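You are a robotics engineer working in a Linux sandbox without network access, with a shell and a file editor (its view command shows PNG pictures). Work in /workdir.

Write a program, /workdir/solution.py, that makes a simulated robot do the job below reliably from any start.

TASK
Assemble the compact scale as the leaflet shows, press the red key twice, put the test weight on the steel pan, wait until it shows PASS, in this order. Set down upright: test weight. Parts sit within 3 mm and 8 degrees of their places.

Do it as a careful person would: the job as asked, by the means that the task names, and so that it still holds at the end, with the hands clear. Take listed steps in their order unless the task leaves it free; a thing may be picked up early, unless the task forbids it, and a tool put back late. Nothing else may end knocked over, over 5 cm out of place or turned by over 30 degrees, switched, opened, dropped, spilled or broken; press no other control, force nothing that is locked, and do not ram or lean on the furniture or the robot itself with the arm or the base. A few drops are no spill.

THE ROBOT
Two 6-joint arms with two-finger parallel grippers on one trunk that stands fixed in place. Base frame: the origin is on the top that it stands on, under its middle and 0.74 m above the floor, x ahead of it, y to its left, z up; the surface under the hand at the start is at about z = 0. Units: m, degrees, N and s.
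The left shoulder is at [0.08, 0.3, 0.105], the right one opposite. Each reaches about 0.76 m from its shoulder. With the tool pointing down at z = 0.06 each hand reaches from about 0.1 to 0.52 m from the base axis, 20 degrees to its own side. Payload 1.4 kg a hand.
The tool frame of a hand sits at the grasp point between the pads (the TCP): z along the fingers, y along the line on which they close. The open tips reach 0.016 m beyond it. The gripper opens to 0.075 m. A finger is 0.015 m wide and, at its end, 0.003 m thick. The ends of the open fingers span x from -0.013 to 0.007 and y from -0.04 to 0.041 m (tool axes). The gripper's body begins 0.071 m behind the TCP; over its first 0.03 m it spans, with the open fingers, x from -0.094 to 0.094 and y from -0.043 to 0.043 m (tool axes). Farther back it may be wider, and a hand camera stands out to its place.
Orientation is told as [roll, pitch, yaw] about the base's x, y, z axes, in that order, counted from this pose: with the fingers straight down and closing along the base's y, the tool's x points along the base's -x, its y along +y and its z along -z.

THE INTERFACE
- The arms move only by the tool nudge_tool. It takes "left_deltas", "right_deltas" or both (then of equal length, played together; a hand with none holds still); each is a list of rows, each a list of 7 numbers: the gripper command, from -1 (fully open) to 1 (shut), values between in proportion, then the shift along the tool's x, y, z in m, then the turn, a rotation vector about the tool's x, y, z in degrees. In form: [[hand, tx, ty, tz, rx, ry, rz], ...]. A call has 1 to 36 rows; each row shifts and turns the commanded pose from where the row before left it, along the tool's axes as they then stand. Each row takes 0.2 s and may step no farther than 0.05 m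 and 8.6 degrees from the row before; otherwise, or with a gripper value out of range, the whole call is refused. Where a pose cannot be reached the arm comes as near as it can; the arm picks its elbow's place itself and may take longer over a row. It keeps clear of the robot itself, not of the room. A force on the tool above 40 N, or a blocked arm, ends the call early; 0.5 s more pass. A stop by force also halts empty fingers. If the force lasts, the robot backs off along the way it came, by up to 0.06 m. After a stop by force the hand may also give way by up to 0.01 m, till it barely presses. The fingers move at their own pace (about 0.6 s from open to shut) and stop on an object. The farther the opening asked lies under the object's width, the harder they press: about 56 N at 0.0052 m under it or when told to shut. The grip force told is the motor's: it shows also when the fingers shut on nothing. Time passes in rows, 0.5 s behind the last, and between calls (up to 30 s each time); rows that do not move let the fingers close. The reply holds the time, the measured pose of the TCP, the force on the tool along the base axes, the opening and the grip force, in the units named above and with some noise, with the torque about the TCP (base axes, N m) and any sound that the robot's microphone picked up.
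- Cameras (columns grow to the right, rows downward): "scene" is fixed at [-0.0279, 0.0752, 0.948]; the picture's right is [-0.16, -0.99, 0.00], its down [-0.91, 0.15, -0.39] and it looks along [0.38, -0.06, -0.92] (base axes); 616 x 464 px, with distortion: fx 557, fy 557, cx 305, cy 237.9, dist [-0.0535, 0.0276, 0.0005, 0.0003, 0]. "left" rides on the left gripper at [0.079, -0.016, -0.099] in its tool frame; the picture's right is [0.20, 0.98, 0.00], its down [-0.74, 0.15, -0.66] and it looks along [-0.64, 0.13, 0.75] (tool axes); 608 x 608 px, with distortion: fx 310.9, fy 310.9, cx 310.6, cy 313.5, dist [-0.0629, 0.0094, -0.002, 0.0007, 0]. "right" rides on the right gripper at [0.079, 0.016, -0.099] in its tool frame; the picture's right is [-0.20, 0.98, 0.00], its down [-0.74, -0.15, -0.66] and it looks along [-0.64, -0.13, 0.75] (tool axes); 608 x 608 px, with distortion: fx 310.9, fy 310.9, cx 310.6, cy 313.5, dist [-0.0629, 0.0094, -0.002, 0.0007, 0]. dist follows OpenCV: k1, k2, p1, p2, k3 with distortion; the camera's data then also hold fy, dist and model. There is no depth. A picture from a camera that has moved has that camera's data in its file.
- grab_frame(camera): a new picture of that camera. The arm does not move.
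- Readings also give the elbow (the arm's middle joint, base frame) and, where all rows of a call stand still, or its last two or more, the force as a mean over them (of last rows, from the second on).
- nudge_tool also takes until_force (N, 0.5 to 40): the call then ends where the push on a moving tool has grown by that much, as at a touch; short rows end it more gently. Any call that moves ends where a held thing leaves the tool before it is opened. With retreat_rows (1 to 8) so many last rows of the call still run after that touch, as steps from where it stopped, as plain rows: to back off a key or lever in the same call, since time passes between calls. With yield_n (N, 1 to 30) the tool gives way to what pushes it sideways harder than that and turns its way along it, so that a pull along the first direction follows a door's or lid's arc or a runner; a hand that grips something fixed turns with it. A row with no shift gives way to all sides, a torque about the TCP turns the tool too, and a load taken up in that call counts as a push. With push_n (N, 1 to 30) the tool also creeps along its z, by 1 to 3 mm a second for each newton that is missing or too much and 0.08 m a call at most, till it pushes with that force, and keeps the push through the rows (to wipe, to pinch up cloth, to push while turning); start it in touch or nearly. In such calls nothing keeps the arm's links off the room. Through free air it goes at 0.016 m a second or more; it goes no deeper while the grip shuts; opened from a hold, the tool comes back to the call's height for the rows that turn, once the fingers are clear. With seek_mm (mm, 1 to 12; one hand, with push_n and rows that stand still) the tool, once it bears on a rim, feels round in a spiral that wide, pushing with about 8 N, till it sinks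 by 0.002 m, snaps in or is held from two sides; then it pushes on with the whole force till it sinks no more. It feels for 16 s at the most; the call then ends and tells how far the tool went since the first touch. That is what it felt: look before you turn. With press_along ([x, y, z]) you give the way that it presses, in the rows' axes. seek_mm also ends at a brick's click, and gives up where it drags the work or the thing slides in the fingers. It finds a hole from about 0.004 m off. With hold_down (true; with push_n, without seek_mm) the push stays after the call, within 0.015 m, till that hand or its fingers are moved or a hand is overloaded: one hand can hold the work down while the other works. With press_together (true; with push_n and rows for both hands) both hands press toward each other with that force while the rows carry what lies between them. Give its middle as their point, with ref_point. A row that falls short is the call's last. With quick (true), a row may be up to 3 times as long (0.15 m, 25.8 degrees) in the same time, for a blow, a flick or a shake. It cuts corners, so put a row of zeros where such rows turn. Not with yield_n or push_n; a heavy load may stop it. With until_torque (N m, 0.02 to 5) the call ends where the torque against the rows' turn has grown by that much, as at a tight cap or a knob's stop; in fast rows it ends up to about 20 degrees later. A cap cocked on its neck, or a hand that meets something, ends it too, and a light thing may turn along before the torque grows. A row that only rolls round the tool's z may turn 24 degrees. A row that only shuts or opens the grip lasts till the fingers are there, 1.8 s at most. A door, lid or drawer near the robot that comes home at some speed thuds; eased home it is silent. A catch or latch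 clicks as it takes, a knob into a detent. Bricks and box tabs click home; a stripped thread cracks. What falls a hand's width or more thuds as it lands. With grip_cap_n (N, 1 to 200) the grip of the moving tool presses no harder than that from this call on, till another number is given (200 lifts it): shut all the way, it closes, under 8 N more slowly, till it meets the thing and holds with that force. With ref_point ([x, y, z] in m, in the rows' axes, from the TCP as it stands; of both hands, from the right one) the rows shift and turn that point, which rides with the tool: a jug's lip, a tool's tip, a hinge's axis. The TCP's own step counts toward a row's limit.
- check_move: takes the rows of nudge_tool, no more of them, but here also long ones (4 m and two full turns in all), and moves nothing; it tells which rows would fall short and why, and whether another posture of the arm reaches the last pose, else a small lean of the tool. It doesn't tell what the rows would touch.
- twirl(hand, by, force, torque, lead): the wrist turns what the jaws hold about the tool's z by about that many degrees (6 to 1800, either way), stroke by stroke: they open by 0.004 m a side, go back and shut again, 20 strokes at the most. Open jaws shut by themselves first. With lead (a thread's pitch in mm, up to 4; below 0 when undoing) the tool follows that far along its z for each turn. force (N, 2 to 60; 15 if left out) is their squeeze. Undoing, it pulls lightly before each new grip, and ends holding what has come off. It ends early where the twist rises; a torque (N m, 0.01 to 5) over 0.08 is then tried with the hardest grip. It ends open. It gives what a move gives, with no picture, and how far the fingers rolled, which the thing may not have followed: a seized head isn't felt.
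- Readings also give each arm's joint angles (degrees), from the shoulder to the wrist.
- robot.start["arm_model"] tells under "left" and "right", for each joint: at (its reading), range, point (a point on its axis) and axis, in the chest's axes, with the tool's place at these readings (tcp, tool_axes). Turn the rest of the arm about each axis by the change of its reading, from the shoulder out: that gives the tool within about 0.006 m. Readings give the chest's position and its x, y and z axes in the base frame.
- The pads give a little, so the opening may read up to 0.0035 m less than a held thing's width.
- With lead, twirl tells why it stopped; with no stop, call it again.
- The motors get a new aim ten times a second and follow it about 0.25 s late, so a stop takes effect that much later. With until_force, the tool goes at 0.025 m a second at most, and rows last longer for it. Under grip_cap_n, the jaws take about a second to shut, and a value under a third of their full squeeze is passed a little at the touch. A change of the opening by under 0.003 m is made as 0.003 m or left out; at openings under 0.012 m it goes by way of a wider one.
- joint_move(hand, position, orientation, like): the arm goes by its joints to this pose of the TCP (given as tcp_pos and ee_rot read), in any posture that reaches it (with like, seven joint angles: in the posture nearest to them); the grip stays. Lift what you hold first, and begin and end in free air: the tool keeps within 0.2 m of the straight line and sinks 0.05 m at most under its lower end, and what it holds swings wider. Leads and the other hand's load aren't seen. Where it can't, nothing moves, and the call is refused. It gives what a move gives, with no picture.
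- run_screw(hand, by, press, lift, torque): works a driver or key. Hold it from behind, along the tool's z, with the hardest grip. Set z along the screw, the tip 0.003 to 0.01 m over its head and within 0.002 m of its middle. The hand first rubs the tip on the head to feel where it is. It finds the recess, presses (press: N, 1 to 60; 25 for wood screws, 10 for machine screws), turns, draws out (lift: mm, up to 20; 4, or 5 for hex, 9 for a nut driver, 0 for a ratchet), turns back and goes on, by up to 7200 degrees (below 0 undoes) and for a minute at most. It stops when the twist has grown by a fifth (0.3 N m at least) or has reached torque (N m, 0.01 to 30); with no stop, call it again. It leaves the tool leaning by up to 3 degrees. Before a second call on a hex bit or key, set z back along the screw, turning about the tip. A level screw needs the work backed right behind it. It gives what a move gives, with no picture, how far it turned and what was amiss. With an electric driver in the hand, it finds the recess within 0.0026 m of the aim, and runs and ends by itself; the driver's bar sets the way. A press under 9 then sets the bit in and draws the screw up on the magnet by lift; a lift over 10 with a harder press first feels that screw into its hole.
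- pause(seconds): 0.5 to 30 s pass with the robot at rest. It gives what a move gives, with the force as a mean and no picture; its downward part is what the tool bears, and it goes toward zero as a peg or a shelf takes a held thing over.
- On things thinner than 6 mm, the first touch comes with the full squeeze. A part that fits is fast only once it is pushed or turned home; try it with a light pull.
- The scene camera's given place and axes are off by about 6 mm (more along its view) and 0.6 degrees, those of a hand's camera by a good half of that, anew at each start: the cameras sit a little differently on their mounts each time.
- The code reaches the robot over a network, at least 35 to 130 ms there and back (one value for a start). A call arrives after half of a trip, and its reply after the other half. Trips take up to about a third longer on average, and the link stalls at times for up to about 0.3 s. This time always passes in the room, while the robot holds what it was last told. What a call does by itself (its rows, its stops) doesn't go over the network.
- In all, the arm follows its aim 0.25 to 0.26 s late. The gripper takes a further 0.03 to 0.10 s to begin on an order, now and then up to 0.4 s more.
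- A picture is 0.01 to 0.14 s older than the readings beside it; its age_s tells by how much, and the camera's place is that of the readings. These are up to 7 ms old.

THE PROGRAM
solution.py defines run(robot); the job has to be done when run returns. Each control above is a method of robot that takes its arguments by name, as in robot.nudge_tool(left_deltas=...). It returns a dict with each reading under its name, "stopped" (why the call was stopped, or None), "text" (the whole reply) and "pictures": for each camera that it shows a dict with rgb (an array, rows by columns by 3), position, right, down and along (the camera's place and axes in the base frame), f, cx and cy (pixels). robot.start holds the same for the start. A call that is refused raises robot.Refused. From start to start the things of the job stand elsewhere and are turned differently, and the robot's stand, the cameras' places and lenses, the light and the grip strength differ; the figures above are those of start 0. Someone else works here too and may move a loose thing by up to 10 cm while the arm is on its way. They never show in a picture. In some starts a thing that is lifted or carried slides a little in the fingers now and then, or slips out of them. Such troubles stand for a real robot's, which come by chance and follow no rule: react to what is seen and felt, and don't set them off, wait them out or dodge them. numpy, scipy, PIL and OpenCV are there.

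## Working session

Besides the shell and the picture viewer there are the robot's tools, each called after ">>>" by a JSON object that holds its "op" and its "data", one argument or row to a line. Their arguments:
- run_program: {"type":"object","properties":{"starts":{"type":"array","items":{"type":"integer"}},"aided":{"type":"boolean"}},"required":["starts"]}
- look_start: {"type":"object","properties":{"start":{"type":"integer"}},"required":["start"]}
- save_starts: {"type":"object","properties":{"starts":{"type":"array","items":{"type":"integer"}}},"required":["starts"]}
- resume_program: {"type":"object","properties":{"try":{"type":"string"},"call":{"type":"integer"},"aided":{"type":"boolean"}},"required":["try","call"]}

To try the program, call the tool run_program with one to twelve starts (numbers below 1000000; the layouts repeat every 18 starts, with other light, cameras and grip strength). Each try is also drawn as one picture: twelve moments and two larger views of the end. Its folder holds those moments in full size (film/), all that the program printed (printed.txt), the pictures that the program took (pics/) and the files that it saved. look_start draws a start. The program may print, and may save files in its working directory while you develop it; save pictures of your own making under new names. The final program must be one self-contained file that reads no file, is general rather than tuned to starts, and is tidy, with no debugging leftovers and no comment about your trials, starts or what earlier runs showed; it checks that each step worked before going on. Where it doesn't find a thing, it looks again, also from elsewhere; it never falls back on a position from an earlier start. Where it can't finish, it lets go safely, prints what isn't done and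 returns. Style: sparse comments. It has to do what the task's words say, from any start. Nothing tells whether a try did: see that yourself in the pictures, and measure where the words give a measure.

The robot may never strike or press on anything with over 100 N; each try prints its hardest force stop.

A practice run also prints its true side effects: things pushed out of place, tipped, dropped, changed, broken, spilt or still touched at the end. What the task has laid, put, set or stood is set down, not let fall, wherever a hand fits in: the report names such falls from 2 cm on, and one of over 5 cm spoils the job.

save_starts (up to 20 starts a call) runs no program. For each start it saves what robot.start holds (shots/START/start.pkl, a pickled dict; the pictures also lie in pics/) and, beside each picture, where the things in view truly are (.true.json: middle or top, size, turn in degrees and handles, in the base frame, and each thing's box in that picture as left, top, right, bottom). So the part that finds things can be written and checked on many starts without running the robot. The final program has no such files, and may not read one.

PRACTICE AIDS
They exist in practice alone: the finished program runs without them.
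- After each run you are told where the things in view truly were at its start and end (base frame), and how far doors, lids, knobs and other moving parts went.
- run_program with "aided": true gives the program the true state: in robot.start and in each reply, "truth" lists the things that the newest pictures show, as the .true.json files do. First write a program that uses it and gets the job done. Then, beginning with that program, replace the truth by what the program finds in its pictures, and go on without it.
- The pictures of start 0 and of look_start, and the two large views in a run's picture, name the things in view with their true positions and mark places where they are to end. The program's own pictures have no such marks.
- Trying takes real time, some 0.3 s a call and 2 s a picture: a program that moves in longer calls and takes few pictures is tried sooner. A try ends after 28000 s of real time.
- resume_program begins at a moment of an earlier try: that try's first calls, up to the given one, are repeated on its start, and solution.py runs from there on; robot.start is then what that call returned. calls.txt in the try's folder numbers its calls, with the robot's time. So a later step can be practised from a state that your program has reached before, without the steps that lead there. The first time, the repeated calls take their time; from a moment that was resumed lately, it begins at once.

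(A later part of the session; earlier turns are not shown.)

```bash
cd /workdir && cat src/p6_terrain.py src/p7_find.py src/p8_plan.py
```

```text
# ---------------------------------------------------------------- free space

class Terrain:
    """Heights of all that stands on the table, in cells of one millimetre."""

    CORNER, CELLS = np.array([-0.5, -0.7]), (900, 1400)
    WIDENINGS = (1, 3, 9)

    def __init__(self, solids):
        self.heights = np.zeros(self.CELLS, np.float32)
        for corners in sorted(solids, key=lambda c: c[:, 2].max()):
            hull = cv2.convexHull(((corners[:, :2] - self.CORNER)[:, ::-1] * 8 / MM).round().astype(np.int32))
            cv2.fillConvexPoly(self.heights, hull, float(corners[:, 2].max()), cv2.LINE_8, 3)
        self.widened = [cv2.dilate(self.heights, disc(r)) for r in self.WIDENINGS]

    def cells(self, points):
        index = np.clip((points[..., :2] - self.CORNER) / MM + 0.5, 0, np.array(self.CELLS) - 1).astype(int)
        return index[..., 0], index[..., 1]

    def gaps(self, poses, points):
        """For each pose and each widening, how high the lowest of the points stays."""
        gaps = [np.zeros((0, len(self.widened)))]
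        for first in range(0, len(poses), 500):
            M = poses[first:first + 500]
            placed = points @ M[:, :3, :3].transpose(0, 2, 1) + M[:, None, :3, 3]
            cells = self.cells(placed)
            gaps.append(np.stack([(placed[..., 2] - heights[cells]).min(1) for heights in self.widened], 1))
        return np.vstack(gaps)

    def risk(self, poses, points):
        gaps = self.gaps(poses, points)
        return np.where((gaps[:, 0] < 0.3 * MM) | (gaps[:, 2] < -0.07), np.inf, (gaps[:, 1:] < 0.3 * MM) @ [2.0, 0.7])


def disc(radius):
    return cv2.getStructuringElement(cv2.MORPH_ELLIPSE, (2 * radius + 1, 2 * radius + 1))


def leanings(tilts, step):
    """Rotations by the given angles about level axes, all round."""
    axes = circle(1, 360 // step)
    return [np.eye(3)] + [rot([*axis * tilt * DEG, 0]) for tilt in tilts for axis in axes]


def strain(arm, tools):
    """How near its limits, or the other arm, the arm is at each tool pose; infinite out of reach."""
    q = arm.joints(tools)
    margin = arm.chain.margin(q) / DEG
    stretch = np.nan_to_num(q[..., 2] / DEG)
    outermost = np.array([[0, 0, 0, 1], [*arm.mount[:3, 3], 1], [*arm.chain.wrist, 1]])
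    across = (tools[..., 1, :] @ outermost.T * -np.sign(arm.foot[1, 3])).max(-1)
    cost = np.maximum(0, 1 - margin / 10) + np.maximum(0, 2.2 - stretch / 30) + np.maximum(0, across - 0.13) / 0.03
    return np.where((margin > 2) & (stretch > 22) & (across < 0.2), cost, np.inf)


def raised(arm, M, height):
    """Joint angles above the pose M, leaning outward and drawing in no more than needed."""
    out = unit((M[:3, 3] - arm.foot[:3, 3]) * [1, 1, 0])
    options = sorted(itertools.product(range(0, 45, 4), np.arange(0, 0.15, 0.02)), key=lambda o: o[0] + 250 * o[1])
    tools = np.array([pose(rot(np.cross(out, Z) * lean * DEG) @ M[:3, :3], M[:3, 3] + height * Z - pull * out)
                      for lean, pull in options])
    q = arm.joints(tools)
    good = np.flatnonzero(arm.chain.margin(q) > 1.5 * DEG)
    return q[good[0]] if len(good) else None


def route(arm, goal, terrain, points):
    """Joint angles that lead to the goal with the tool's points well above the terrain, or None."""
    start = arm.tool
    needed = min(15 * MM, *terrain.gaps(np.array([start, goal]), points)[:, 2] - 3 * MM)
    low = min(start[2, 3], goal[2, 3])
    for detour, rise in itertools.product((0, 0.03, 0.07), (0, 0.025, 0.05, 0.08, 0.12)):
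        stops = [shift(X * np.clip(-0.05 - M[0, 3], -detour, detour)) @ M for M in (start, goal)]
        way = [raised(arm, M, max(0, low + rise - M[2, 3])) for M in stops] + [arm.joints(goal)]
        if any(q is None for q in way):
            continue
        path = [np.linspace(a, b, int(np.abs(b - a).max() / DEG / 1.2) + 2) for a, b in zip([arm.q] + way, way)]
        up, along, down = (terrain.gaps(np.array([arm.fix @ arm.place(q) for q in leg]), points).min(0) for leg in path)
        if min(up[1], down[1]) >= needed and along[2] >= max(needed, 10 * MM) and arm.allows(way):
            return way
    return None


def vantages(arm, point, distance, terrain, earlier=(), slant=15):
    """Tool poses, best first, from which the camera sees the point from a new direction."""
    ray = arm.camera[:3, :3] @ unit(np.array([0, -0.42, 1]))
    R = np.array([lean @ rot(Z * yaw * DEG) @ DOWN for lean in leanings((15, 30), 45) for yaw in range(0, 360, 20)])
    sights = R @ ray
    tools = np.tile(np.eye(4), (len(R), 1, 1))
    tools[:, :3, :3], tools[:, :3, 3] = R, point - distance * sights - R @ arm.camera[:3, 3]
    cost = strain(arm, tools) + ((np.arccos(-sights[:, 2]) / DEG - slant) / 12) ** 2 + 5 * (1 + R[:, 2, 2])
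    cost += np.nan_to_num(np.abs(arm.joints(tools) - arm.q).max(1)) / 2
    for view in earlier:
        apart = np.arccos(np.clip(sights @ unit(point - view.pose[:3, 3]), -1, 1))
        turned = np.arccos(np.clip(R @ arm.camera[:3, 0] @ view.pose[:3, 0], -1, 1))
        cost += 6 * np.maximum(0, 1 - apart / (45 * DEG)) + 2 * np.maximum(0, 1 - turned / (60 * DEG))
    cost[terrain.gaps(tools, skin(arm.opening, arm.side))[:, 2] < 12 * MM] = np.inf
    return [tools[k] for k in np.argsort(cost)[:40:4] if np.isfinite(cost[k])]


# ---------------------------------------------------------------- finding parts

SURE = 0.8
CELL = 2 * MM
GRID = np.stack(np.meshgrid(np.arange(-0.32, 0.15, CELL), np.arange(-0.46, 0.46, CELL), indexing="ij"), -1)
OVERHEAD = View(dict(rgb=np.zeros((200, 200, 3)), f=2000.0, cx=100, cy=100, right=X, down=-Y, along=-Z, position=2 * Z))


def find_scale(view):
    """The scale's pose in the base frame, from the scene camera."""
    poses = [pose(rot(Z * yaw * DEG), [x, y, 0]) for x in (0.28, 0.38) for y in (-0.15, 0, 0.15) for yaw in (-4, 0, 4)]
    tries = [fit(SCALE, [view], M, spread(1, 10), (4, 3, 3, 2, 2)) for _, M in view.scan(SCALE, poses, 45, 1.5)[:3]]
    return max(tries, key=merit)


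def floor(points):
    """Height of the board or the table."""
    return BOARD * (np.abs(points[..., :2]) < [0.135, 0.26]).all(-1)


GROUND = cv2.GaussianBlur(floor(GRID), (0, 0), 5)


def attitudes(kind, rest, step):
    """The part at rest on the plane z = 0 with its middle over the origin, turned all ways."""
    tipped = rot(Y * np.pi / 2) if rest == "lying" else np.eye(3)
    M = pose(tipped, -tipped @ kind.middle)
    M = shift(-move(M, kind.corners)[:, 2].min() * Z) @ M
    return [turn(Z * yaw * DEG) @ M for yaw in range(0, 360 if rest == "lying" else 1 if kind.round else 180, step)]


def unsigned(normals):
    return normals ** 2 / (np.abs(normals) + 1e-9)


def edge_map(views, heights, colour):
    """Outward normals, as complex numbers, of the outlines that the views agree on.

    A view sees the foot of a wall that faces it, and the top of one that faces away.
    """
    total, weights = np.zeros(GRID.shape[:2], complex), np.ones(GRID.shape[:2])
    for view, (height, facing) in itertools.product(views, zip(heights, (1, -1))):
        points = np.dstack([GRID, GROUND + height])
        pixels, sight = view.project(points), view.pose[:3, 3] - points
        seen = cv2.erode((view.shows(pixels) & (norm(view.flatten(points)[0]) < 1.5)).astype(np.uint8), disc(2))
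        weight = seen * sight[..., 2] ** 3 / norm(sight) ** 5
        image = view.sample(pixels, cv2.GaussianBlur(view.image, (0, 0), 1.0))
        fall = -(cv2.Sobel(image, -1, 0, 1) + 1j * cv2.Sobel(image, -1, 1, 0)) / 4
        if colour.any():
            fall = fall @ colour
            fall *= facing * (fall * np.conj(sight @ [1, 1j, 0])).real > 0
        else:
            fall = unsigned(fall @ np.c_[LIGHT, GREEN]).sum(-1)
        total += weight * fall / (np.abs(fall) + 15)
        weights += weight / 2
    return total / weights


def template(kind, M):
    """What edge_map shows of a part at the pose M. A lying mirror shows streaks along its axis."""
    colour, kernel = kind.shape.solids[0][1], np.zeros((61, 61), complex)
    for slim in (1, 0.7, 0.4) if abs(M[2, 2]) < 0.5 and not colour.any() else (1,):
        edges = OVERHEAD.edges(Shape([(c * [slim, slim, 1], tint) for c, tint in kind.shape.solids]), M, 1.0)
        normals = edges.normals @ [1, -1j]
        normals = normals * np.sign(edges.colours @ colour) if colour.any() else unsigned(normals)
        cells = (move(M, edges.points)[:, :2] / CELL).round().astype(int) + 30
        np.add.at(kernel, tuple(cells.T), normals / len(cells))
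    return kernel


def suspects(kind, views, rest, count):
    """Poses at which the part's outline from above best matches the views."""
    poses = attitudes(kind, rest, 10)
    heights = move(poses[0], kind.shape.solids[0][0])[:, 2]
    heights = [heights.mean()] * 2 if rest == "lying" else [heights.min(), heights.max()]
    field = edge_map(views, heights, kind.shape.solids[0][1])
    responses = np.array([sum(cv2.filter2D(np.float32(part(field)), -1, np.float32(part(kernel)))
                              for part in (np.real, np.imag)) for kernel in (template(kind, M) for M in poses)])
    best = cv2.GaussianBlur(responses.max(0), (0, 0), 0.8)
    peaks = np.argwhere((best == cv2.dilate(best, disc(5))) & (best > 0.05))
    return [shift([*GRID[i, j], 0]) @ poses[responses[:, i, j].argmax()]
            for i, j in sorted(peaks, key=lambda peak: -best[tuple(peak)])[:count]]


def restings(kind, M):
    """Ways in which a part that is seen from above like M may rest on the board, the table or both."""
    middle, corners = move(M, kind.middle), move(M, kind.corners)
    heights = floor(corners)
    poses = [shift(Z * height) @ M for height in np.unique(heights)[::-1]]
    if len(poses) > 1:
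        beyond = np.abs(middle[:2]) - [0.135, 0.26]
        out = np.eye(3)[beyond.argmax()] * np.sign(middle[beyond.argmax()])
        overhang = ((corners - middle) @ out).max() + beyond.max()
        lean = rot(np.cross(Z, out) * np.arcsin(min(BOARD / max(overhang, MM), 0.6)))
        edge = (middle - out * beyond.max()) * [1, 1, 0]
        poses.append(pose(lean, edge + BOARD * Z) @ shift(-edge) @ M)
    return poses


def clearest(views, kind, M, count):
    """The views that show most of the part, and largest."""
    points = move(M, kind.corners[::len(kind.corners) // 24 + 1])
    shown = np.array([view.shows(view.project(points)).mean() * (norm(view.flatten(points)[0]).max() < 1.5)
                      for view in views])
    sights = np.array([view.pose[:3, 3] for view in views]) - points.mean(0)
    merits = shown ** 2 * sights[:, 2] / norm(sights) ** 2 * (shown.max() > 0.55)
    return [views[k] for k in np.argsort(-merits)[:count] if merits[k] > 0.3 * merits.max()]


def measure(kind, views, M, upward=2.5):
    """Fits a resting part to the views; one that sinks into the floor is lifted and held there."""
    about = adjoint(inv(M) @ shift(move(M, kind.middle)))
    found = fit(kind.shape, views, M, about @ spread([4, 4, 8], [5, 5, upward]) @ about.T, (8, 6, 5, 4, 3, 2, 2))
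    middle = move(found.pose, kind.middle)
    sunk = floor(middle) + kind.size.min() / 2 - middle[2]
    return measure(kind, views, shift(sunk * Z) @ found.pose, 0.05) if sunk > 5 * MM and upward > 1 else found


def polish(kind, views, M):
    """Fits a resting part to the views, and where that is poor tries the neighbourhood too."""
    best, before = measure(kind, views, M), 0.0
    while before + 0.03 < best.score < SURE:
        before, middle = best.score, move(best.pose, kind.middle)
        steps = [shift([*step, 0]) for step in circle(9 * MM, 8)]
        if "lying" in kind.rests:
            steps.append(shift(middle) @ turn(Z * np.pi) @ shift(-middle))
        best = max([best] + [measure(kind, views, step @ best.pose) for step in steps], key=merit)
    return best


def merit(found):
    return found.score * min(1.0, found.count / 40)


def detect(kind, views, hints=()):
    """The best fit of the kind anywhere in the views, or None; hints are poses to be tried first."""
    def tried(method, poses):
        fits = [method(kind, clearest(views, kind, M, 4), M) for M in poses]
        return sorted((found for found in fits if clearest(views, kind, found.pose, 1)), key=merit, reverse=True)

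    results = tried(measure, hints)
    if results and merit(results[0]) > kind.least + 0.15:
        return results[0]
    for rest in kind.rests:
        for seen in suspects(kind, views, rest, 8):
            middle = move(seen, kind.middle)
            for quarter in range(4 if rest == "lying" and kind is not BATTERY else 1):
                results += tried(measure, restings(kind, shift(middle) @ turn(Z * quarter * np.pi / 2) @ shift(-middle) @ seen))
            results.sort(key=merit, reverse=True)
            if results and merit(results[0]) > SURE:
                return results[0]
    return next((found for found in tried(polish, [r.pose for r in results[:3]]) if merit(found) > kind.least), None)


def perches(kind, terrain, centre):
    """Yields attitudes, each with the places near the centre at which the part sinks lowest in it."""
    span = np.arange(-92, 93, 4) * MM
    places = centre[:2] + np.stack(np.meshgrid(span, span), -1).reshape(-1, 2)
    cells, ground = np.ravel_multi_index(terrain.cells(places), terrain.CELLS), terrain.heights.ravel()
    for flat in (M for rest in kind.rests for M in attitudes(kind, rest, 12)):
        poses = [pose(lean @ flat[:3, :3]) @ shift(-kind.middle) for lean in leanings((7, 14, 22, 31, 41, 52, 65, 80), 45)]
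        heights = []
        for crust in (np.float32(move(M, kind.crust)) for M in poses):
            offsets = (crust[:, :2] / MM).round().astype(int) @ [terrain.CELLS[1], 1]
            heights.append((ground.take(cells + offsets[:, None], mode="clip") - crust[:, 2:]).max(0))
        lowest = np.min(heights, 0)
        for M, height in zip(poses, heights):
            if (height < lowest + 1.5 * MM).any():
                yield M, np.c_[places, height][height < lowest + 1.5 * MM]


def borne(kind, M, terrain):
    """Whether a part at the pose M touches the terrain without being sunk in it."""
    crust = move(M, kind.crust)
    gaps = [crust[:, 2] - heights[terrain.cells(crust)] for heights in (terrain.heights, terrain.widened[1])]
    return (gaps[0] < -6 * MM).mean() < 0.1 and gaps[1].min() < 5 * MM


def detect_fallen(kind, views, terrain, centre):
    """The best fit of the kind near the centre, lying on or against anything, or None."""
    falls, guesses = [view.falls(2.5) for view in views], []
    for M, places in perches(kind, terrain, centre):
        scores = np.zeros(len(places))
        for view, fall in zip(views, falls):
            edges = thinned(view.edges(kind.shape, shift(places[norm(places - centre).argmin()]) @ M), 60)
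            if len(edges.points):
                scores += view.agreement(fall, edges, view.project(move(M, edges.points)[:, None] + places))
        guesses.append((scores.max(), shift(places[scores.argmax()]) @ M))
    guesses.sort(key=lambda guess: -guess[0])
    results = [measure(kind, views, M) for _, M in guesses[:25]]
    results += [polish(kind, views, r.pose) for r in sorted(results, key=merit)[-3:]]
    return max((r for r in results if merit(r) > kind.least and borne(kind, r.pose, terrain)), key=merit, default=None)


GLYPHS = {"": "", "adef": "C", "abcefg": "A", "def": "L", "abefg": "P", "acdfg": "S", "abcdef": "O"}
SEGMENTS = dict(a=(5.8, 0), b=(2.9, -2.35), c=(-2.9, -2.35), d=(-5.8, 0), e=(-2.9, 2.35), f=(2.9, 2.35), g=(0, 0))


def read_display(view):
    """The four seven-segment characters on the display; 5 reads as S and 0 as O."""
    darkness = []
    for cell, (x, y) in itertools.product(range(4), SEGMENTS.values()):
        along, across = (X * 1.5, Y) if y else (Y * 0.8, X)
        grid = np.linspace(-1, 1, 7)[:, None, None] * along + np.linspace(-1.8, 1.8, 13)[:, None] * across
        pixels = view.project((grid + [x - 75.6, y + 18.05 - 7.48 * cell, 30.6]) * MM)
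        if not view.shows(pixels).all():
            return None
        profile = view.sample(pixels).mean((0, 2))
        darkness.append(1 - profile[4:9].min() / min(profile[:4].max(), profile[9:].max()))
    lit = np.reshape(darkness, (4, 7)) > max(0.04, 0.3 * np.sort(darkness)[-6])
    return "".join(GLYPHS.get("".join(itertools.compress(SEGMENTS, cell)), "?") for cell in lit)


# ---------------------------------------------------------------- planning

Move = namedtuple("Move", "cost arm tool width spare place staged")
REACHING, LEAVING = 14 * MM, 6 * MM


def grasp_costs(arm, kind, M, terrain, grasps, widths, spare, steepest=66):
    """Costs and tool poses of the grasps on a part at pose M, with one row for each of the part's twins."""
    tools = M @ kind.twins[:, None] @ grasps
    tilt = np.arccos(np.clip(-tools[..., 2, 2], -1, 1)) / DEG
    cost = np.where(tilt < steepest, (tilt / 35) ** 2 + 8 * tools[..., 2, 1] ** 2, np.inf)
    cost += strain(arm, tools) + strain(arm, shift(35 * MM * Z) @ tools)
    for width in np.unique(widths):
        chosen = np.isfinite(cost) & (widths == width)
        cost[chosen] += terrain.risk(tools[chosen], skin(min(width + spare, arm.OPEN), arm.side))
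    return cost, tools


def free_spots(kind, terrain, count=6):
    """Level places near the scale with room for the part and a hand."""
    grid = GRID[::3, ::3].reshape(-1, 2)
    grid = grid[(np.abs(grid[:, 1]) < 0.3) & (grid[:, 0] > -0.12)]
    room = np.maximum(*[cv2.distanceTransform(np.uint8(np.abs(terrain.heights - level) < MM), cv2.DIST_L2, 5)
                        for level in (0, BOARD)])[terrain.cells(grid)] * MM
    room -= norm(kind.corners - kind.middle).max()
    merits, spots = np.where(room > 6 * MM, np.minimum(room, 0.025) - 0.06 * norm(grid), -np.inf), []
    while len(spots) < count and np.isfinite(merits.max()):
        spots.append(grid[merits.argmax()])
        merits[norm(grid - spots[-1]) < 0.08] = -np.inf
    return [np.r_[spot, floor(spot)] for spot in spots]


def stages(kind, M, terrain):
    """Pairs of a pose in which the part may be let go for a new grip, and the pose in which it comes to rest."""
    spots = free_spots(kind, terrain)
    for rest in kind.rests if M[2, 2] < 0.7 else kind.rests[:1]:
        flat, leans = attitudes(kind, rest, 30)[0], [0 * Y]
        if rest == "standing" and M[2, 2] < 0.9 and not kind.weight:
            leans += [Y] if kind.round else [X, Y]
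        for lean, spot in itertools.product(leans, spots):
            for yaw in range(0, 360 if lean.any() or rest == "lying" else 1 if kind.round else 180, 30):
                resting = pose(rot(Z * yaw * DEG), spot) @ flat
                leaning = resting @ turn(lean * 22 * DEG)
                yield shift(Z * (spot[2] - move(leaning, kind.corners)[:, 2].min())) @ leaning, resting


def plan(arms, kind, M, seat, terrain):
    """Yields moves, best first, that take a part to its seat or to a place from where it can be."""
    def costs(at, spare, steepest=66):
        found = [grasp_costs(arm, kind, at, terrain, kind.grasps, kind.widths, spare, steepest) for arm in arms]
        return np.array([cost for cost, _ in found]), found[0][1]

    def moves(onward, places, staged):
        onward = np.where(onward <= np.sort(onward, 1)[:, 1:2], onward, np.inf)
        total = picking[:, :, None] + kind.costs + onward[:, None]
        return [Move(total[a, t, end, g], arms[a], picks[t, g], kind.widths[g], spares[a, t, g], places[end, g], staged)
                for a, t, end, g in np.argwhere(np.isfinite(total))]

    (roomy, picks), (tight, _) = costs(M, REACHING), costs(M, LEAVING)
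    picking, spares = np.minimum(roomy, tight + 4), np.where(roomy < tight + 4, REACHING, LEAVING)
    # Finishing is the cost, for each arm and grasp, of all that follows the pick.
    finishing, places = costs(seat, LEAVING, 42)
    finishing[..., kind.costs >= ROUGH] = np.inf
    options, finishing = sorted(moves(finishing, places, False), key=lambda option: option.cost), finishing.min(1)
    while options and options[0].cost < 5:
        yield options.pop(0)
    for leaning, resting in stages(kind, M, terrain):
        rest = (costs(resting, REACHING)[0].min(1) + kind.costs + finishing).min() + 2
        if np.isfinite(rest):
            placing, places = costs(leaning, REACHING)
            placing += 1.5 * (not np.allclose(leaning, resting))
            options += moves(placing + rest, places, True)
            finishing = np.minimum(finishing, placing.min(1) + rest)
    yield from sorted(options, key=lambda option: option.cost)
```

```bash
cd /workdir && cat src/p1_geom.py src/p3_vision.py; cat build.py; cat dev/lg.sh; cat dev/ed.py; cat dev/e_drop.py; ls; ls dev; ls runs 2>/dev/null | tail -5
```

```text
import copy
import itertools
from collections import namedtuple
from functools import partial

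import cv2
import numpy as np
from scipy.spatial.transform import Rotation

MM = 1e-3
DEG = np.pi / 180
X, Y, Z = np.eye(3)
DOWN = np.diag([-1.0, 1.0, -1.0])
SIDES = ("left", "right")


class Failed(Exception):
    """A step did not work."""


# ---------------------------------------------------------------- geometry

def rot(vector):
    return cv2.Rodrigues(np.asarray(vector, float))[0]


def rotvec(R):
    return Rotation.from_matrix(R).as_rotvec()


def pose(R=np.eye(3), t=(0, 0, 0)):
    M = np.eye(4)
    M[:3, :3], M[:3, 3] = R, t
    return M


def shift(t):
    return pose(t=t)


def turn(vector):
    return pose(rot(vector))


def inv(M):
    return pose(M[:3, :3].T, -M[:3, :3].T @ M[:3, 3])


def move(M, points):
    return np.asarray(points) @ M[:3, :3].T + M[:3, 3]


def exp(d):
    return pose(rot(d[:3]), d[3:])


def log(M):
    return np.r_[rotvec(M[:3, :3]), M[:3, 3]]


def adjoint(M):
    """Takes a twist [turn, shift] from the frame M to its parent."""
    R = M[:3, :3]
    return np.block([[R, np.zeros((3, 3))], [np.cross(M[:3, 3], R.T).T, R]])


def spread(degrees, millimetres):
    """Covariance of a twist."""
    return np.diag(np.r_[np.ones(3) * degrees * DEG, np.ones(3) * millimetres * MM] ** 2)


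def unit(v):
    return v / (np.linalg.norm(v, axis=-1, keepdims=True) + 1e-12)


def norm(v):
    return np.linalg.norm(v, axis=-1)


def wrap(angle):
    return (angle + np.pi) % (2 * np.pi) - np.pi


def aligning(a, b):
    """The smallest rotation that takes direction a to direction b."""
    axis = np.cross(a, b)
    return rot(unit(axis) * np.arctan2(norm(axis), a @ b))


def rectangle(x, y, a, b, r=0.0):
    signs = [(1, 1), (-1, 1), (-1, -1), (1, -1)]
    arc = np.linspace(0, np.pi / 2, 5 if r else 1)
    return np.array([[x + sx * (a - r) + r * np.cos(t + k * np.pi / 2),
                      y + sy * (b - r) + r * np.sin(t + k * np.pi / 2)]
                     for k, (sx, sy) in enumerate(signs) for t in arc])


def circle(r, n=36):
    t = np.arange(n) * 2 * np.pi / n
    return r * np.c_[np.cos(t), np.sin(t)]


def solid(outline, *heights):
    """Corners in metres of a prism that is given in millimetres."""
    return np.vstack([np.c_[outline, np.full(len(outline), z)] for z in heights]) * MM


def lathe(*profile):
    """Corners of a round solid; its profile is pairs of radius and height in millimetres."""
    return np.vstack([solid(circle(r), z) for r, z in profile])


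# ---------------------------------------------------------------- vision

# Colour weights: the inside of an outline is higher in this channel than its outside.
LIGHT = np.array([0.33, 0.34, 0.33])
BLUE = np.array([-0.7, 0.0, 0.7])
RED = np.array([0.7, -0.35, -0.35])
YELLOW = np.array([0.35, 0.35, -0.7])
DARK = np.array([0.2, -1.4, 0.3])
GREEN = np.array([-0.8, 1.6, -0.8])
LIME = np.array([-0.6, 0.9, -0.3])
ANY = np.zeros(3)

Edges = namedtuple("Edges", "points pixels normals colours")
Fit = namedtuple("Fit", "pose score count information")


class Shape:
    """Convex solids that form one silhouette, or lie in layers along z, and convex marks that face away from z = 0.

    Of a sleeve round the z axis only the side towards the camera counts.
    """

    def __init__(self, solids, marks=(), layered=False, sleeve=False):
        self.solids, self.marks, self.layered, self.sleeve = list(solids), list(marks), layered, sleeve


class View:
    """A picture, the camera's pose and the pixels that are known to be covered."""

    def __init__(self, picture):
        self.image = picture["rgb"].astype(np.float32)
        self.size = np.array(self.image.shape[1::-1])
        self.focal = np.array([picture["f"], picture.get("fy", picture["f"])])
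        self.centre = np.array([picture["cx"], picture["cy"]])
        self.dist = np.array(picture.get("dist", np.zeros(5)), float)
        axes = np.array([picture["right"], picture["down"], picture["along"]]).T
        self.pose = pose(Rotation.from_matrix(axes).as_matrix(), picture["position"])
        self.covered = np.zeros(self.image.shape[:2], np.uint8)

    def flatten(self, points):
        local = move(inv(self.pose), points)
        depth = np.maximum(local[..., 2:], 0.01)
        return local[..., :2] / depth, depth[..., 0]

    def ahead(self, corners, M):
        """The part of a convex solid at pose M that lies in front of the camera."""
        depth = move(inv(self.pose) @ M, corners)[:, 2] - 0.02
        front, back = depth > 0, depth <= 0
        if front.all() or back.all():
            return corners
        share = (depth[front, None] / (depth[front, None] - depth[back]))[..., None]
        return np.vstack([corners[front], *(corners[front, None] * (1 - share) + corners[back] * share)])

    def distort(self, flat):
        k1, k2, p1, p2, k3 = self.dist
        x, y = flat[..., 0], flat[..., 1]
        r = np.minimum(x * x + y * y, 3.0)
        gain = 1 + r * (k1 + r * (k2 + r * k3))
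        bent = [x * gain + 2 * p1 * x * y + p2 * (r + 2 * x * x), y * gain + p1 * (r + 2 * y * y) + 2 * p2 * x * y]
        return np.stack(bent, -1) * self.focal + self.centre

    def project(self, points):
        return self.distort(self.flatten(points)[0])

    def shows(self, pixels):
        inside = ((pixels > 3) & (pixels < self.size - 4)).all(-1)
        index = np.clip(pixels, 0, self.size - 1).round().astype(int)
        return inside & (self.covered[index[..., 1], index[..., 0]] == 0)

    def sample(self, pixels, image=None):
        return cv2.remap(self.image if image is None else image, pixels.astype(np.float32), None,
                         cv2.INTER_LINEAR, borderMode=cv2.BORDER_REPLICATE)

    def without(self, solids, border=3):
        """This view with the given convex solids covered."""
        other = copy.copy(self)
        other.covered = self.covered.copy()
        for corners in solids:
            flat, depth = self.flatten(self.ahead(corners, np.eye(4)))
            if depth.max() > 0.02:
                hull = cv2.convexHull(np.clip(flat, -4, 4).astype(np.float32))[:, 0]
                rim = np.linspace(hull, np.roll(hull, -1, 0), 6, axis=1).reshape(-1, 2)
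                rim = [self.distort(rim).round().astype(np.int32)]
                cv2.fillPoly(other.covered, rim, 1)
                cv2.polylines(other.covered, rim, True, 1, 2 * border + 1)
        return other

    def edges(self, shape, M, step=3.0):
        """Evenly spaced points on the visible outlines of a shape at pose M."""
        eye = move(inv(M), self.pose[:3, 3])
        pieces = shape.solids + [mark for mark in shape.marks if eye[2] / mark[0][-1, 2] > 1]
        ends, sides = [], []
        for corners, _ in pieces:
            corners = self.ahead(corners, M)
            flat, depth = self.flatten(move(M, corners))
            hull = cv2.convexHull((flat * 300).astype(np.float32), returnPoints=False)[:, 0]
            ends.append(np.c_[corners / depth[:, None], 1 / depth, flat][hull])
            sides.append(len(hull))
        first, last = np.vstack(ends), np.vstack([np.roll(e, -1, 0) for e in ends])
        owner = np.repeat(np.arange(len(pieces)), sides)
        along = (last - first)[:, 4:]
        outward = unit(along[:, ::-1] * [1, -1])
        run = np.r_[0, np.cumsum(norm(along) * self.focal[0])]
        at = np.arange(step / 2, run[-1], step)
        side = np.searchsorted(run, at, "right") - 1
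        mixed = first[side] + (last - first)[side] * ((at - run[side]) / np.diff(run)[side])[:, None]
        flat = mixed[:, 4:]
        pixels = self.distort(flat)
        keep = self.shows(pixels) & (mixed[:, 3] < 40) & (norm(flat) < 1.6)
        if len(shape.solids) > 1:
            beyond = (flat + outward[side] * 1.5 / self.focal[0]) @ outward.T - (first[:, 4:] * outward).sum(1)
            inside = np.maximum.reduceat(beyond, np.r_[0, np.cumsum(sides)[:-1]], 1)[:, :len(shape.solids)] < 0
            if shape.layered:
                distances = np.array([abs(eye[2] - corners[:, 2].mean()) for corners, _ in pieces])
                inside &= distances[:len(shape.solids)] < distances[owner[side], None]
            keep &= ~inside.any(1) | (owner[side] >= len(shape.solids))
        tangent = self.distort(flat + 1e-4 * unit(along)[side]) - pixels
        colours = np.array([colour for _, colour in pieces])[owner[side]]
        points = mixed[:, :3] / mixed[:, 3:4]
        if shape.sleeve:
            keep &= (unit(points[:, :2]) * unit((eye - points)[:, :2])).sum(1) > -0.15
        found = points, pixels, unit(tangent[:, ::-1] * [1, -1]), colours
        return Edges(*[a[keep] for a in found])

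    def search(self, edges, radius):
        """Distance along each normal to the likeliest edge, and that edge's contrast."""
        steps = np.arange(-radius - 1.5, radius + 1.6, 0.5)
        line = edges.pixels[:, None] + steps[:, None] * edges.normals[:, None]
        aside = edges.normals[:, None, ::-1] * [1, -1]
        profile = (self.sample(line - aside) + self.sample(line) + self.sample(line + aside)) / 3
        fall = contrast((profile[:, :-4] + profile[:, 1:-3] - profile[:, 3:-1] - profile[:, 4:]) / 2, edges.colours)
        steps, left, middle, right = steps[3:-3], fall[:, :-2], fall[:, 1:-1], fall[:, 2:]
        merit = np.sqrt(np.maximum(middle, 0)) * np.exp(-0.5 * (steps / radius) ** 2)
        merit *= (middle >= left) & (middle > right) & self.shows(line[:, 3:-3])
        best = np.arange(len(merit)), merit.argmax(1)
        bend = np.minimum(left[best] - 2 * middle[best] + right[best], -1e-6)
        offset = steps[best[1]] + 0.25 * np.clip((left[best] - right[best]) / bend, -1, 1)
        return offset, np.where(merit[best] > 0, middle[best], 0)

    def slopes(self, edges, M):
        """How far each edge point moves along its normal under a twist of the shape."""
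        points = move(M, edges.points)
        change = self.project(points[:, None] + 1e-5 * M[:3, :3].T) - self.project(points)[:, None]
        gradient = (change * edges.normals[:, None]).sum(-1) / 1e-5
        return np.c_[np.cross(edges.points, gradient), gradient]

    def falls(self, blur):
        soft = cv2.GaussianBlur(self.image, (0, 0), blur)
        return [cv2.Sobel(soft, -1, *order) * (-blur / 4) for order in ((1, 0), (0, 1))]

    def agreement(self, falls, edges, at):
        """For each column of pixels, how well the picture shows the edges with their points there."""
        fall = sum(self.sample(at, f) * n[:, None, None] for f, n in zip(falls, edges.normals.T))
        return (np.tanh(contrast(fall, edges.colours) / 12) * self.shows(at)).sum(0) / (len(at) + 5)

    def scan(self, shape, poses, radius, blur):
        """Slides each pose's outline over the picture; gives (score, pose), best first."""
        falls, span = self.falls(blur), np.arange(0, radius + 1, blur)
        span = np.r_[-span[:0:-1], span]
        slides = np.stack(np.meshgrid(span, span), -1).reshape(-1, 2)
        results = []
        for M in poses:
            edges = thinned(self.edges(shape, M), 120)
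            if len(edges.points) < 8:
                continue
            score = self.agreement(falls, edges, edges.pixels[:, None] + slides)
            J = self.slopes(edges, M)[:, 3:] @ M[:2, :3].T
            d = np.linalg.solve(J.T @ J + np.eye(2), J.T @ edges.normals @ slides[score.argmax()])
            results.append((score.max(), shift([*d, 0]) @ M))
        return sorted(results, key=lambda result: -result[0])


def thinned(edges, count):
    return Edges(*[a[::len(a) // count + 1] for a in edges])


def contrast(fall, colours):
    signed = np.einsum("nsc,nc->ns", fall, colours)
    blind = ~colours.any(1)
    signed[blind] = norm(fall[blind]) / 2
    return signed


def fit(shape, views, start, doubt, radii=(8, 6, 4, 3, 2, 2), prior=None):
    """Moves a shape onto the edges in the views; doubt is the covariance of the prior pose.

    Where there are several views, each may shift by a pixel or so on its own.
    """
    M, prior, count = start, start if prior is None else prior, len(views)
    stiffness = np.eye(6 + 2 * count) * (2.0 if count > 1 else 1e6)
    stiffness[:6, :6] = np.linalg.inv(doubt)
    shifts = np.zeros((count, 2))
    for radius in radii:
        seen = []
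        for k, view in enumerate(views):
            edges = view.edges(shape, M)
            if len(edges.points):
                edges = edges._replace(pixels=edges.pixels + shifts[k])
                J = np.c_[view.slopes(edges, M), np.kron(np.eye(count)[k], edges.normals)]
                seen.append((*view.search(edges, radius), J))
        if not seen:
            return Fit(M, 0.0, 0, np.zeros((6, 6)))
        offset, strength, J = (np.concatenate(a) for a in zip(*seen))
        pull, d = stiffness @ np.r_[log(inv(M) @ prior), -shifts.ravel()], np.zeros(len(stiffness))
        for softness in (3, 1.5, 1, 1):
            weight = np.clip(strength / 20, 0, 1) / (1 + ((offset - J @ d) * 4 / radius / softness) ** 2)
            weight /= max(1.0, radius / 2) ** 2
            information = (J.T * weight) @ J
            d = np.linalg.solve(information + stiffness, (J.T * weight) @ offset + pull)
        M, shifts = M @ exp(d[:6]), shifts + d[6:].reshape(-1, 2)
    hits = (np.abs(offset - J @ d) < 0.9) & (strength > 5)
    return Fit(M, hits.mean(), int(hits.sum()), information[:6, :6])

import glob,sys,re
s=''.join(open(f).read().rstrip('\n')+'\n' if i==0 else '\n\n'+open(f).read().strip('\n')+'\n' for i,f in enumerate(sorted(glob.glob('/workdir/src/p*.py'))))
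if 'final' in sys.argv:
    s=''.join(l for l in s.splitlines(True) if '#dbg' not in l)
else:
    s+='\n\n'+open('/workdir/dev/dbg.py').read()
    for a in sys.argv[1:]: s+='\n\n'+open(a).read()
compile(s,'solution.py','exec')
open('/workdir/solution.py','w').write(s); print(len(s.splitlines()),'lines')
#!/bin/bash
# compact trouble summary of runs
for d in /workdir/runs/$1*; do echo "== $(basename $d): $(grep -v "^Looking" $d/printed.txt | head -1 | cut -c1-90)"
awk '/ PLAN /{if($0~/True/)st++; pl++} / off /{of++} / within 6/{wi++} / SLID/{sl++} /ASTRAY|!!/{print "    " substr($0,1,130)} / aside /{as++} / DONE /{n=$NF; printf "%s:%s", substr(n,1,3), (pl>1?"P" pl:"") (as?"A" as:"") (of>2?"o" of:"") (wi>1?"w" wi:"") (sl?"S" sl:""); printf " "; pl=st=of=wi=sl=as=0} END{print " | rest P" pl " A" as " o" of " w" wi " S" sl}' $d/log.txt; done
def sub(f,a,b,n=1):
    f=f if '/' in f else __import__('glob').glob('/workdir/src/p%s_*.py'%f)[0]
    s=open(f).read(); assert s.count(a)>=1,(f,a); assert n==0 or s.count(a)==n,(f,a,s.count(a)); open(f,'w').write(s.replace(a,b))
def span(f,a,b,new):
    f=__import__('glob').glob('/workdir/src/p%s_*.py'%f)[0]
    s=open(f).read(); assert s.count(a)==1,(a,s.count(a)); i=s.index(a); j=s.index(b,i) if b else len(s); open(f,'w').write(s[:i]+new+s[j:])
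# ---- induced drops: DROPS maps start signature to kinds
_rng = np.random.default_rng()
_travel = Job.travel
_pending = None
def _travel2(self, arm, goals, terrain, points=None):
    global _pending
    if _pending is None:
        names = [s.kind.name for s in ASSEMBLY[1:]] + ['test weight']
        _pending = list(_rng.choice(names, NDROPS, replace=False, p=np.array(ODDS) / sum(ODDS)))
    part = next((p for p in self.loose if p.arm is arm), None)
    if part is None or part.kind.name not in _pending or norm(goals[0][:2, 3]) > 0.1 or (part.kind is BATTERY and not self.fitted and _rng.random() < .5):
        return _travel(self, arm, goals, terrain, points)
    self.make_room(arm)
    way = route(arm, goals[0], terrain, points)
    if way is None: return False
    _pending.remove(part.kind.name)
    rows = arm.rows(way, 1.0); M = arm.tool; near = []
    for k, r in enumerate(rows):
        M = M @ exp(np.r_[np.array(r[4:]) * DEG, r[1:4]]); c = move(M @ inv(part.grasp), part.kind.middle)
        if (np.abs(c[:2]) < [0.125, 0.08]).all(): near.append((k, c))
    w = np.array([1 + 200 * norm(c - near[max(i - 1, 0)][1]) for i, (k, c) in enumerate(near)])
    k, c = near[_rng.choice(len(near), p=w / w.sum())]
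    rows = rows[:k + 2]
    for r in rows[k:]: r[0] = max(-1, 1 - 2 * (part.width + 0.012) / arm.OPEN)
    while rows:
        reply = self.robot.nudge_tool(**{arm.side + "_deltas": rows[:36]}); rows = rows[36:]
    arm.read(reply); arm.aim, arm.unsure, arm.emptied, arm.parked = arm.q.copy(), 10.0, True, False
    note("!! INDUCED", part.kind.name, c / MM)
    return False
Job.travel = _travel2
NDROPS, ODDS = 4, [1, 1, 1, 1, 1, 1, 1, 1]
build.py
dev
pics
runs
shots
solution.py
src
src_v1
src_v2
src_v3
start0
v
__pycache__
a_desc.py
a_self.py
a_settle.py
an1.py
an2.py
an3.py
an4.py
an5.py
ba0.pkl
c1.py
c2.py
cal.pkl
cam.py
crop.py
d1.py
d2.py
d3.py
dbg.py
dsp.py
dv.py
e_band.py
e_desc.py
e_drop.py
e_seal.py
e_self.py
e_settle.py
e_wait.py
e_walk.py
e_why.py
ed.py
ex.py
ex2.py
f1.py
fit.py
g1.py
g2.py
g3.py
g4.py
g5.py
g6.py
kin.py
land.py
lay.py
lg.sh
load.py
mont.py
mv.py
pba.py
pl.py
pl2.py
q1.py
q2.py
q3.py
q4.py
rs.py
rs1.py
rs2.py
rs3.py
rs4.py
rs5.py
s1.py
s2.py
s3.py
s4.py
scale_ba.py
sv.pkl
sv.py
t1.py
z1.py
z2.py
z3.py
z4.py
z5.py
029_start23
029_start4
029_start6
029_start8
029_start9
```

```bash
cd /workdir && cp -r src src_v4 && cat dev/dbg.py && cat dev/e_seal.py && for d in runs/029_start*; do echo == $d; grep -n -A14 "PLAN dust seal" $d/log.txt | grep -E "PLAN|shut|held|within|SEATED|DONE|ASTRAY" | cut -c1-200 | head -12; done
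```

```text
# ---- dev hooks (prepended in debug builds)
import pickle as _pk, time as _time
UNITS = np.array([DEG] * 3 + [MM] * 3)
_LOG = open('log.txt', 'w'); _V = []; _T0 = _time.time(); _TRUTH = {}; _STATE = dict(calls=0, t=0.0, S=None)
def _f(a):
    if isinstance(a, (np.ndarray, list, tuple)):
        try: return '[' + ' '.join('%.1f' % x if abs(x) > 1 or True else '%.2f' % x for x in np.ravel(a)) + ']'
        except Exception: return str(a)
    if isinstance(a, (float, np.floating)): return '%.2f' % a
    return str(a)
def note(*a):
    _LOG.write('c%d v%d %s\n' % (_STATE['calls'], len(_V) - 1, ' '.join(map(_f, a)))); _LOG.flush()
def _eat(r):
    if not isinstance(r, dict): return
    _STATE['t'] = r.get('t', _STATE['t'])
    tr = [t for t in r.get('truth') or [] if 'centre' in t]
    if tr: _STATE['truth'] = tr
    for t in tr:
        _TRUTH.setdefault(t['name'], {}); 
        if t['name'] == 'compact scale' and _STATE['S'] is None: _STATE['S'] = np.array(t['centre']) * [1, 1, 0]
    for n in {t['name'] for t in tr}: _TRUTH[n] = [t for t in tr if t['name'] == n] + [t for t in _TRUTH[n] if n == 'penlight battery'][:4]
class Spy:
    def __init__(self, robot):
        self.r = robot; self.start = robot.start; self.Refused = robot.Refused; _eat(robot.start)
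    def __getattr__(self, name):
        def call(**k):
            r = getattr(self.r, name)(**k); _STATE['calls'] += 1; _eat(r)
            if r.get('stopped') or any('out of reach' in q for q in r): note('!!', name, r.get('stopped'), [(q, r[q]) for q in r if 'out of reach' in q])
            if name in ('nudge_tool', 'pause'):
                odd = [l for l in r['text'].splitlines() if not l.startswith(('t:', 'left_', 'right_', 'chest ', 'left joints allow', 'right joints allow', 'truth'))]
                odd = [l for l in odd if not l.startswith('stops so far')]
                if odd and not odd[0].startswith('heard: snap') and not odd[0].startswith('heard: click'): note('SAYS', [l[:150] for l in odd[:3]], [q for q in r if not q.startswith(('left', 'right', 'chest')) and q not in ('stopped', 'text', 't', 'pictures', 'truth')])
            return r
        return call
def versus(job, part):
    ts = [t for n, l in _TRUTH.items() if n.endswith(part.kind.name) for t in l]
    if not ts or _STATE['S'] is None: return ''
    t = min(ts, key=lambda t: norm(t['centre'] - _STATE['S'] - part.middle))
    return 'err' + _f((part.middle - t['centre'] + _STATE['S']) / MM) + ' tilt %s' % t['tilt']
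def keep(view, job):
    d = {a: b for a, b in view.__dict__.items() if a not in ('arm', 'image', 'covered')}
    d.update(side=view.arm.side, camera=view.arm.camera, png=cv2.imencode('.png', view.image.astype(np.uint8))[1], cov=cv2.imencode('.png', view.covered)[1],
             truth=_STATE.get('truth'), call=_STATE['calls'], parts=[(p.kind.name, p.pose) for p in job.loose + job.fitted], width=view.arm.width, errors=view.arm.errors)
    _V.append(d)
def mark(view, part):
    _V[-1]['mark'] = (part.kind.name, part.pose); _V[-1]['taken'] = part.taken
def dump(job):
    _pk.dump(dict(V=_V, S=_STATE['S'], base=job.arms[0].foot @ shift(-job.arms[0].chain.points[0])), open('log.pkl', 'wb'))
    print('calls', _STATE['calls'], 'views', len(_V), 't', _STATE['t'], 'real', round(_time.time() - _T0))
_run = run
def run(robot):
    try: _run(Spy(robot))
    finally: dump(_STATE['job'])
def run(robot):
    robot=Spy(robot); job=Job(robot); job.todo=[SEAL]; job.SPOTS=job.SPOTS[1:3]
    try:
        job.survey(); part=job.loose[0]
        step=next(plan(job.arms[:1],SEAL,part.pose,ASSEMBLY[4].pose,job.terrain(part))); arm=step.arm; job.inspect(arm,part)
        step=next(plan(job.arms[:1],SEAL,part.pose,ASSEMBLY[4].pose,job.terrain(part)))
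        arm.opening=.044; job.travel(arm,[shift(.03*Z)@step.tool],job.terrain()); job.look(arm); arm.align(shift(.012*Z)@step.tool,MM); arm.glide(step.tool)
        for w,cap in ((28.3,40),(28.3,200),(27.5,200),(26.5,200),(25,200),(0,1),(0,1.5),(0,2),(26,1),(26,2)):
            arm.grip(w*MM,grip_cap_n=cap); a=(arm.width/MM,arm.reply['left_grasp_force']); arm.grip(w*MM); b=arm.width/MM
            arm.glide(shift(.012*Z)@step.tool); v=job.look(arm)
            note('GRIP',w,cap,*a,b,arm.width/MM,arm.reply['left_grasp_force'],[t['centre'] for t in _STATE['truth'] if t['name']=='dust seal'][0][2]*1000)
            arm.glide(step.tool); arm.grip(.044,grip_cap_n=200)
    finally: dump(job)
== runs/029_start1
129:c251 v66 PLAN dust seal left 0.83 False 30.00 14.00 [-3.5 0.0 48.0] [-0.0 -0.0 -1.0]
134-c259 v67 shut 25.20 30.00 2.10
136-c262 v69 held True 0.85 0.01 1 [-0.0 0.1 0.0 -0.0 0.1 -0.4] 26.40 err[-0.1 -0.2 23.2] tilt 0
139-c266 v70 held True 0.98 0.00 0 [0.0 0.0 -0.0 -0.0 0.0 -0.4] 26.40 err[126.8 -156.1 41.6] tilt 0
143-c269 v71 held True 0.98 0.00 0 [-0.0 -0.0 -0.0 0.0 -0.0 0.1] 26.40 err[129.0 -156.0 44.3] tilt 0
158:c289 v76 PLAN dust seal left 0.95 False 30.00 14.00 [-0.6 2.0 47.4] [0.1 -0.0 -1.0]
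163-c297 v77 shut 26.10 30.00 2.20
165-c300 v79 held True 0.81 0.41 36 [0.0 0.3 -0.1 0.1 0.0 -0.4] 26.10 err[-0.1 -1.1 0.7] tilt 40
169-c306 v80 held True 0.95 0.43 38 [0.0 0.5 -0.0 0.4 0.1 -1.3] 26.10 err[0.6 -0.1 -1.1] tilt 19
171-c308 v81 held True 0.90 0.58 58 [-0.0 0.2 0.0 0.0 -0.7 -0.8] 29.10 err[-0.1 0.4 -0.4] tilt 18
172-c308 v81 within 6.50 [-0.1 -0.6 3.3] [-0.6 0.1 0.0] [0.9 0.2 2.2] 
== runs/029_start10
97:c194 v52 PLAN dust seal left 2.24 False 30.00 14.00 [-2.2 6.8 45.8] [-0.0 -0.3 -1.0]
102-c202 v53 shut 27.60 30.00 0.90
103-c205 v55 held True 1.00 0.56 54 [-0.3 0.3 -0.2 0.4 -0.3 -0.8] 27.60 err[0.4 0.9 -0.5] tilt 26
105-c209 v56 held True 0.97 0.85 82 [-0.1 1.2 -0.1 0.0 -0.9 -0.3] 27.60 err[-0.8 -0.1 -0.7] tilt 1
107-c211 v57 held True 0.94 0.72 73 [0.1 -0.6 0.0 -0.0 -0.4 -0.5] 29.30 err[-0.7 -0.5 -0.3] tilt 0
108-c211 v57 within 6.50 [-0.7 -0.5 2.4] [-1.7 0.8 -0.0] [-0.4 0.6 1.7] 
110-c214 v58 held True 0.95 0.66 67 [-0.1 0.1 -0.0 -0.0 -0.4 -0.7] 29.30 err[-0.5 -0.6 -0.4] tilt 0
111-c214 v58 within 4.00 [-0.5 0.4 -0.7] [-0.9 0.1 -0.0] [1.2 -1.2 0.6] 
== runs/029_start21
162:c318 v82 PLAN dust seal left 0.83 False 30.00 14.00 [-3.5 0.0 48.0] [-0.0 -0.0 -1.0]
167-c326 v83 shut 28.60 30.00 16.90
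168-c329 v85 held True 0.87 0.88 89 [0.1 1.0 -0.0 0.2 -0.1 -0.4] 28.60 err[0.7 1.0 -0.3] tilt 1
170-c333 v86 held True 0.99 0.93 93 [0.1 1.1 -0.0 0.2 0.0 -0.3] 28.60 err[0.6 1.1 -0.1] tilt 2
172-c335 v87 held True 0.98 0.73 74 [0.2 1.0 0.1 0.2 0.1 -0.5] 28.60 err[0.3 0.7 -1.0] tilt 2
173-c335 v87 within 6.50 [0.3 -0.3 1.7] [0.4 0.1 -0.0] [0.9 -0.9 1.1] 
175-c338 v88 held True 0.98 0.68 69 [0.2 1.4 0.0 0.2 0.1 -0.4] 28.60 err[0.2 0.3 -0.5] tilt 2
176-c338 v88 within 4.00 [1.2 0.3 -0.8] [0.7 0.1 -0.0] [-2.5 2.3 0.1] 
== runs/029_start23
110:c226 v58 PLAN dust seal left 1.03 False 30.00 14.00 [-1.2 2.8 47.4] [0.1 0.1 -1.0]
115-c234 v59 shut 27.30 30.00 1.10
116-c237 v61 held True 0.77 0.54 49 [-0.1 0.8 0.0 0.1 -0.2 -0.5] 27.30 err[0.7 0.3 -1.2] tilt 24
118-c241 v62 held True 0.97 0.74 68 [0.1 1.0 -0.0 0.5 -0.5 -1.2] 27.30 err[0.7 1.5 -2.0] tilt 3
120-c243 v63 held True 0.96 0.65 62 [0.0 1.7 -0.0 -0.1 -0.4 -0.4] 28.70 err[0.2 1.4 -0.2] tilt 2
121-c243 v63 within 6.50 [0.2 -0.6 2.5] [0.5 -0.6 -0.0] [0.2 0.3 1.0] 
123-c246 v64 held True 0.96 0.60 59 [-0.0 1.6 -0.0 -0.1 -0.4 -0.5] 28.70 err[0.4 0.6 -0.5] tilt 2
124-c246 v64 within 4.00 [0.4 -0.4 2.2] [0.4 -0.6 -0.0] [-0.7 -0.3 0.7] 
== runs/029_start4
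125:c238 v63 PLAN dust seal left 1.50 False 30.00 14.00 [-1.2 2.8 47.4] [0.2 -0.1 -1.0]
130-c246 v64 shut 27.10 30.00 0.70
131-c249 v66 held True 0.83 0.71 75 [-0.0 0.6 -0.0 0.0 -0.1 -1.1] 27.10 err[0.8 1.0 0.3] tilt 29
133-c253 v67 held True 0.97 0.68 72 [-0.0 0.4 0.0 0.6 -0.4 -4.4] 27.10 err[0.4 0.0 -0.3] tilt 1
136-c256 v68 held True 0.97 0.62 68 [-0.0 0.4 0.0 0.6 -0.3 -5.0] 27.10 err[-0.3 0.5 0.3] tilt 1
138-c258 v69 held True 0.96 0.64 69 [0.1 1.0 -0.0 0.3 -0.5 -4.3] 28.40 err[0.3 0.3 0.4] tilt 1
139-c258 v69 within 6.50 [0.3 -0.7 4.1] [0.3 -0.4 0.0] [1.4 -0.2 2.6] 
== runs/029_start6
143:c304 v79 PLAN dust seal right 0.83 False 30.00 14.00 [-5.9 1.1 47.8] [0.0 -0.1 -1.0]
148-c312 v80 shut 27.20 30.00 0.90
149-c315 v82 held True 0.95 0.66 64 [0.3 0.2 0.0 0.3 0.1 -0.4] 27.20 err[-0.1 0.4 -0.6] tilt 0
152-c321 v83 held True 0.94 0.52 50 [0.2 0.0 0.0 0.5 0.2 -0.5] 27.20 err[-0.7 1.0 -1.1] tilt 1
155-c323 v84 held True 0.91 0.41 41 [0.0 1.9 0.0 -0.1 0.2 0.6] 28.70 err[-0.6 0.4 0.0] tilt 6
156-c323 v84 within 6.50 [2.4 -0.6 3.7] [1.3 1.4 -0.0] [0.2 1.1 2.9] 
210:c381 v102 PLAN dust seal right 0.83 False 30.00 14.00 [-4.4 0.2 48.0] [0.0 0.0 -1.0]
215-c389 v103 shut 27.20 30.00 0.20
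216-c392 v105 held True 0.95 0.81 69 [0.0 0.1 0.0 0.1 -0.1 -2.2] 27.30 err[0.1 -0.4 0.3] tilt 0
219-c396 v106 held True 0.96 0.00 0 [-0.0 0.1 -0.0 0.0 -0.0 0.3] 27.20 err[1.2 26.5 27.3] tilt 0
223-c399 v107 held True 0.96 0.00 0 [-0.0 0.0 0.0 0.0 0.0 0.2] 27.20 err[4.3 25.8 26.9] tilt 0
258:c519 v142 PLAN dust seal left 1.53 False 30.00 14.00 [-3.5 0.0 48.0] [0.0 0.0 -1.0]
== runs/029_start8
121:c250 v67 PLAN dust seal left 2.50 False 30.00 14.00 [-10.1 -3.5 45.8] [0.0 -0.1 -1.0]
126-c258 v68 shut 27.00 30.00 1.60
127-c261 v70 held True 0.86 0.55 47 [-0.2 0.4 -0.1 0.1 0.0 -0.3] 27.00 err[0.8 -0.4 0.0] tilt 34
129-c265 v71 held True 0.95 0.63 57 [-0.2 0.8 -0.0 0.6 -0.6 -1.3] 27.00 err[-0.3 -0.7 -1.4] tilt 0
131-c267 v72 held True 0.92 0.73 69 [0.0 -0.0 0.1 0.1 -0.3 -0.8] 29.10 err[-0.1 -0.8 -1.0] tilt 1
132-c267 v72 within 6.50 [-0.1 0.2 1.7] [-0.3 -1.1 -0.0] [-0.7 0.3 0.6] 
134-c270 v73 held True 0.92 0.77 72 [0.0 0.3 0.1 0.1 -0.3 -0.8] 29.10 err[-0.2 -0.8 -0.6] tilt 0
135-c270 v73 within 4.00 [-0.2 0.2 0.1] [-0.3 -0.8 -0.0] [0.5 -0.4 1.7] 
== runs/029_start9
123:c225 v61 PLAN dust seal left 0.82 False 30.00 14.00 [-2.1 1.1 47.8] [-0.1 -0.1 -1.0]
128-c233 v62 shut 25.50 30.00 1.40
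129-c236 v64 held True 1.00 0.63 56 [-0.2 0.7 -0.0 0.3 0.3 -0.7] 25.50 err[0.5 0.4 -0.6] tilt 0
132-c240 v65 held True 0.95 0.49 46 [-0.1 0.8 -0.1 0.4 0.0 -0.7] 25.50 err[1.1 0.3 -1.2] tilt 1
135-c243 v66 held True 0.94 0.52 47 [-0.1 0.6 -0.1 0.4 0.0 -0.8] 25.50 err[1.2 0.9 -1.2] tilt 1
137-c245 v67 held True 0.93 0.66 66 [-0.1 1.4 0.0 0.2 -0.1 -0.5] 28.90 err[0.6 1.2 -1.3] tilt 1
```

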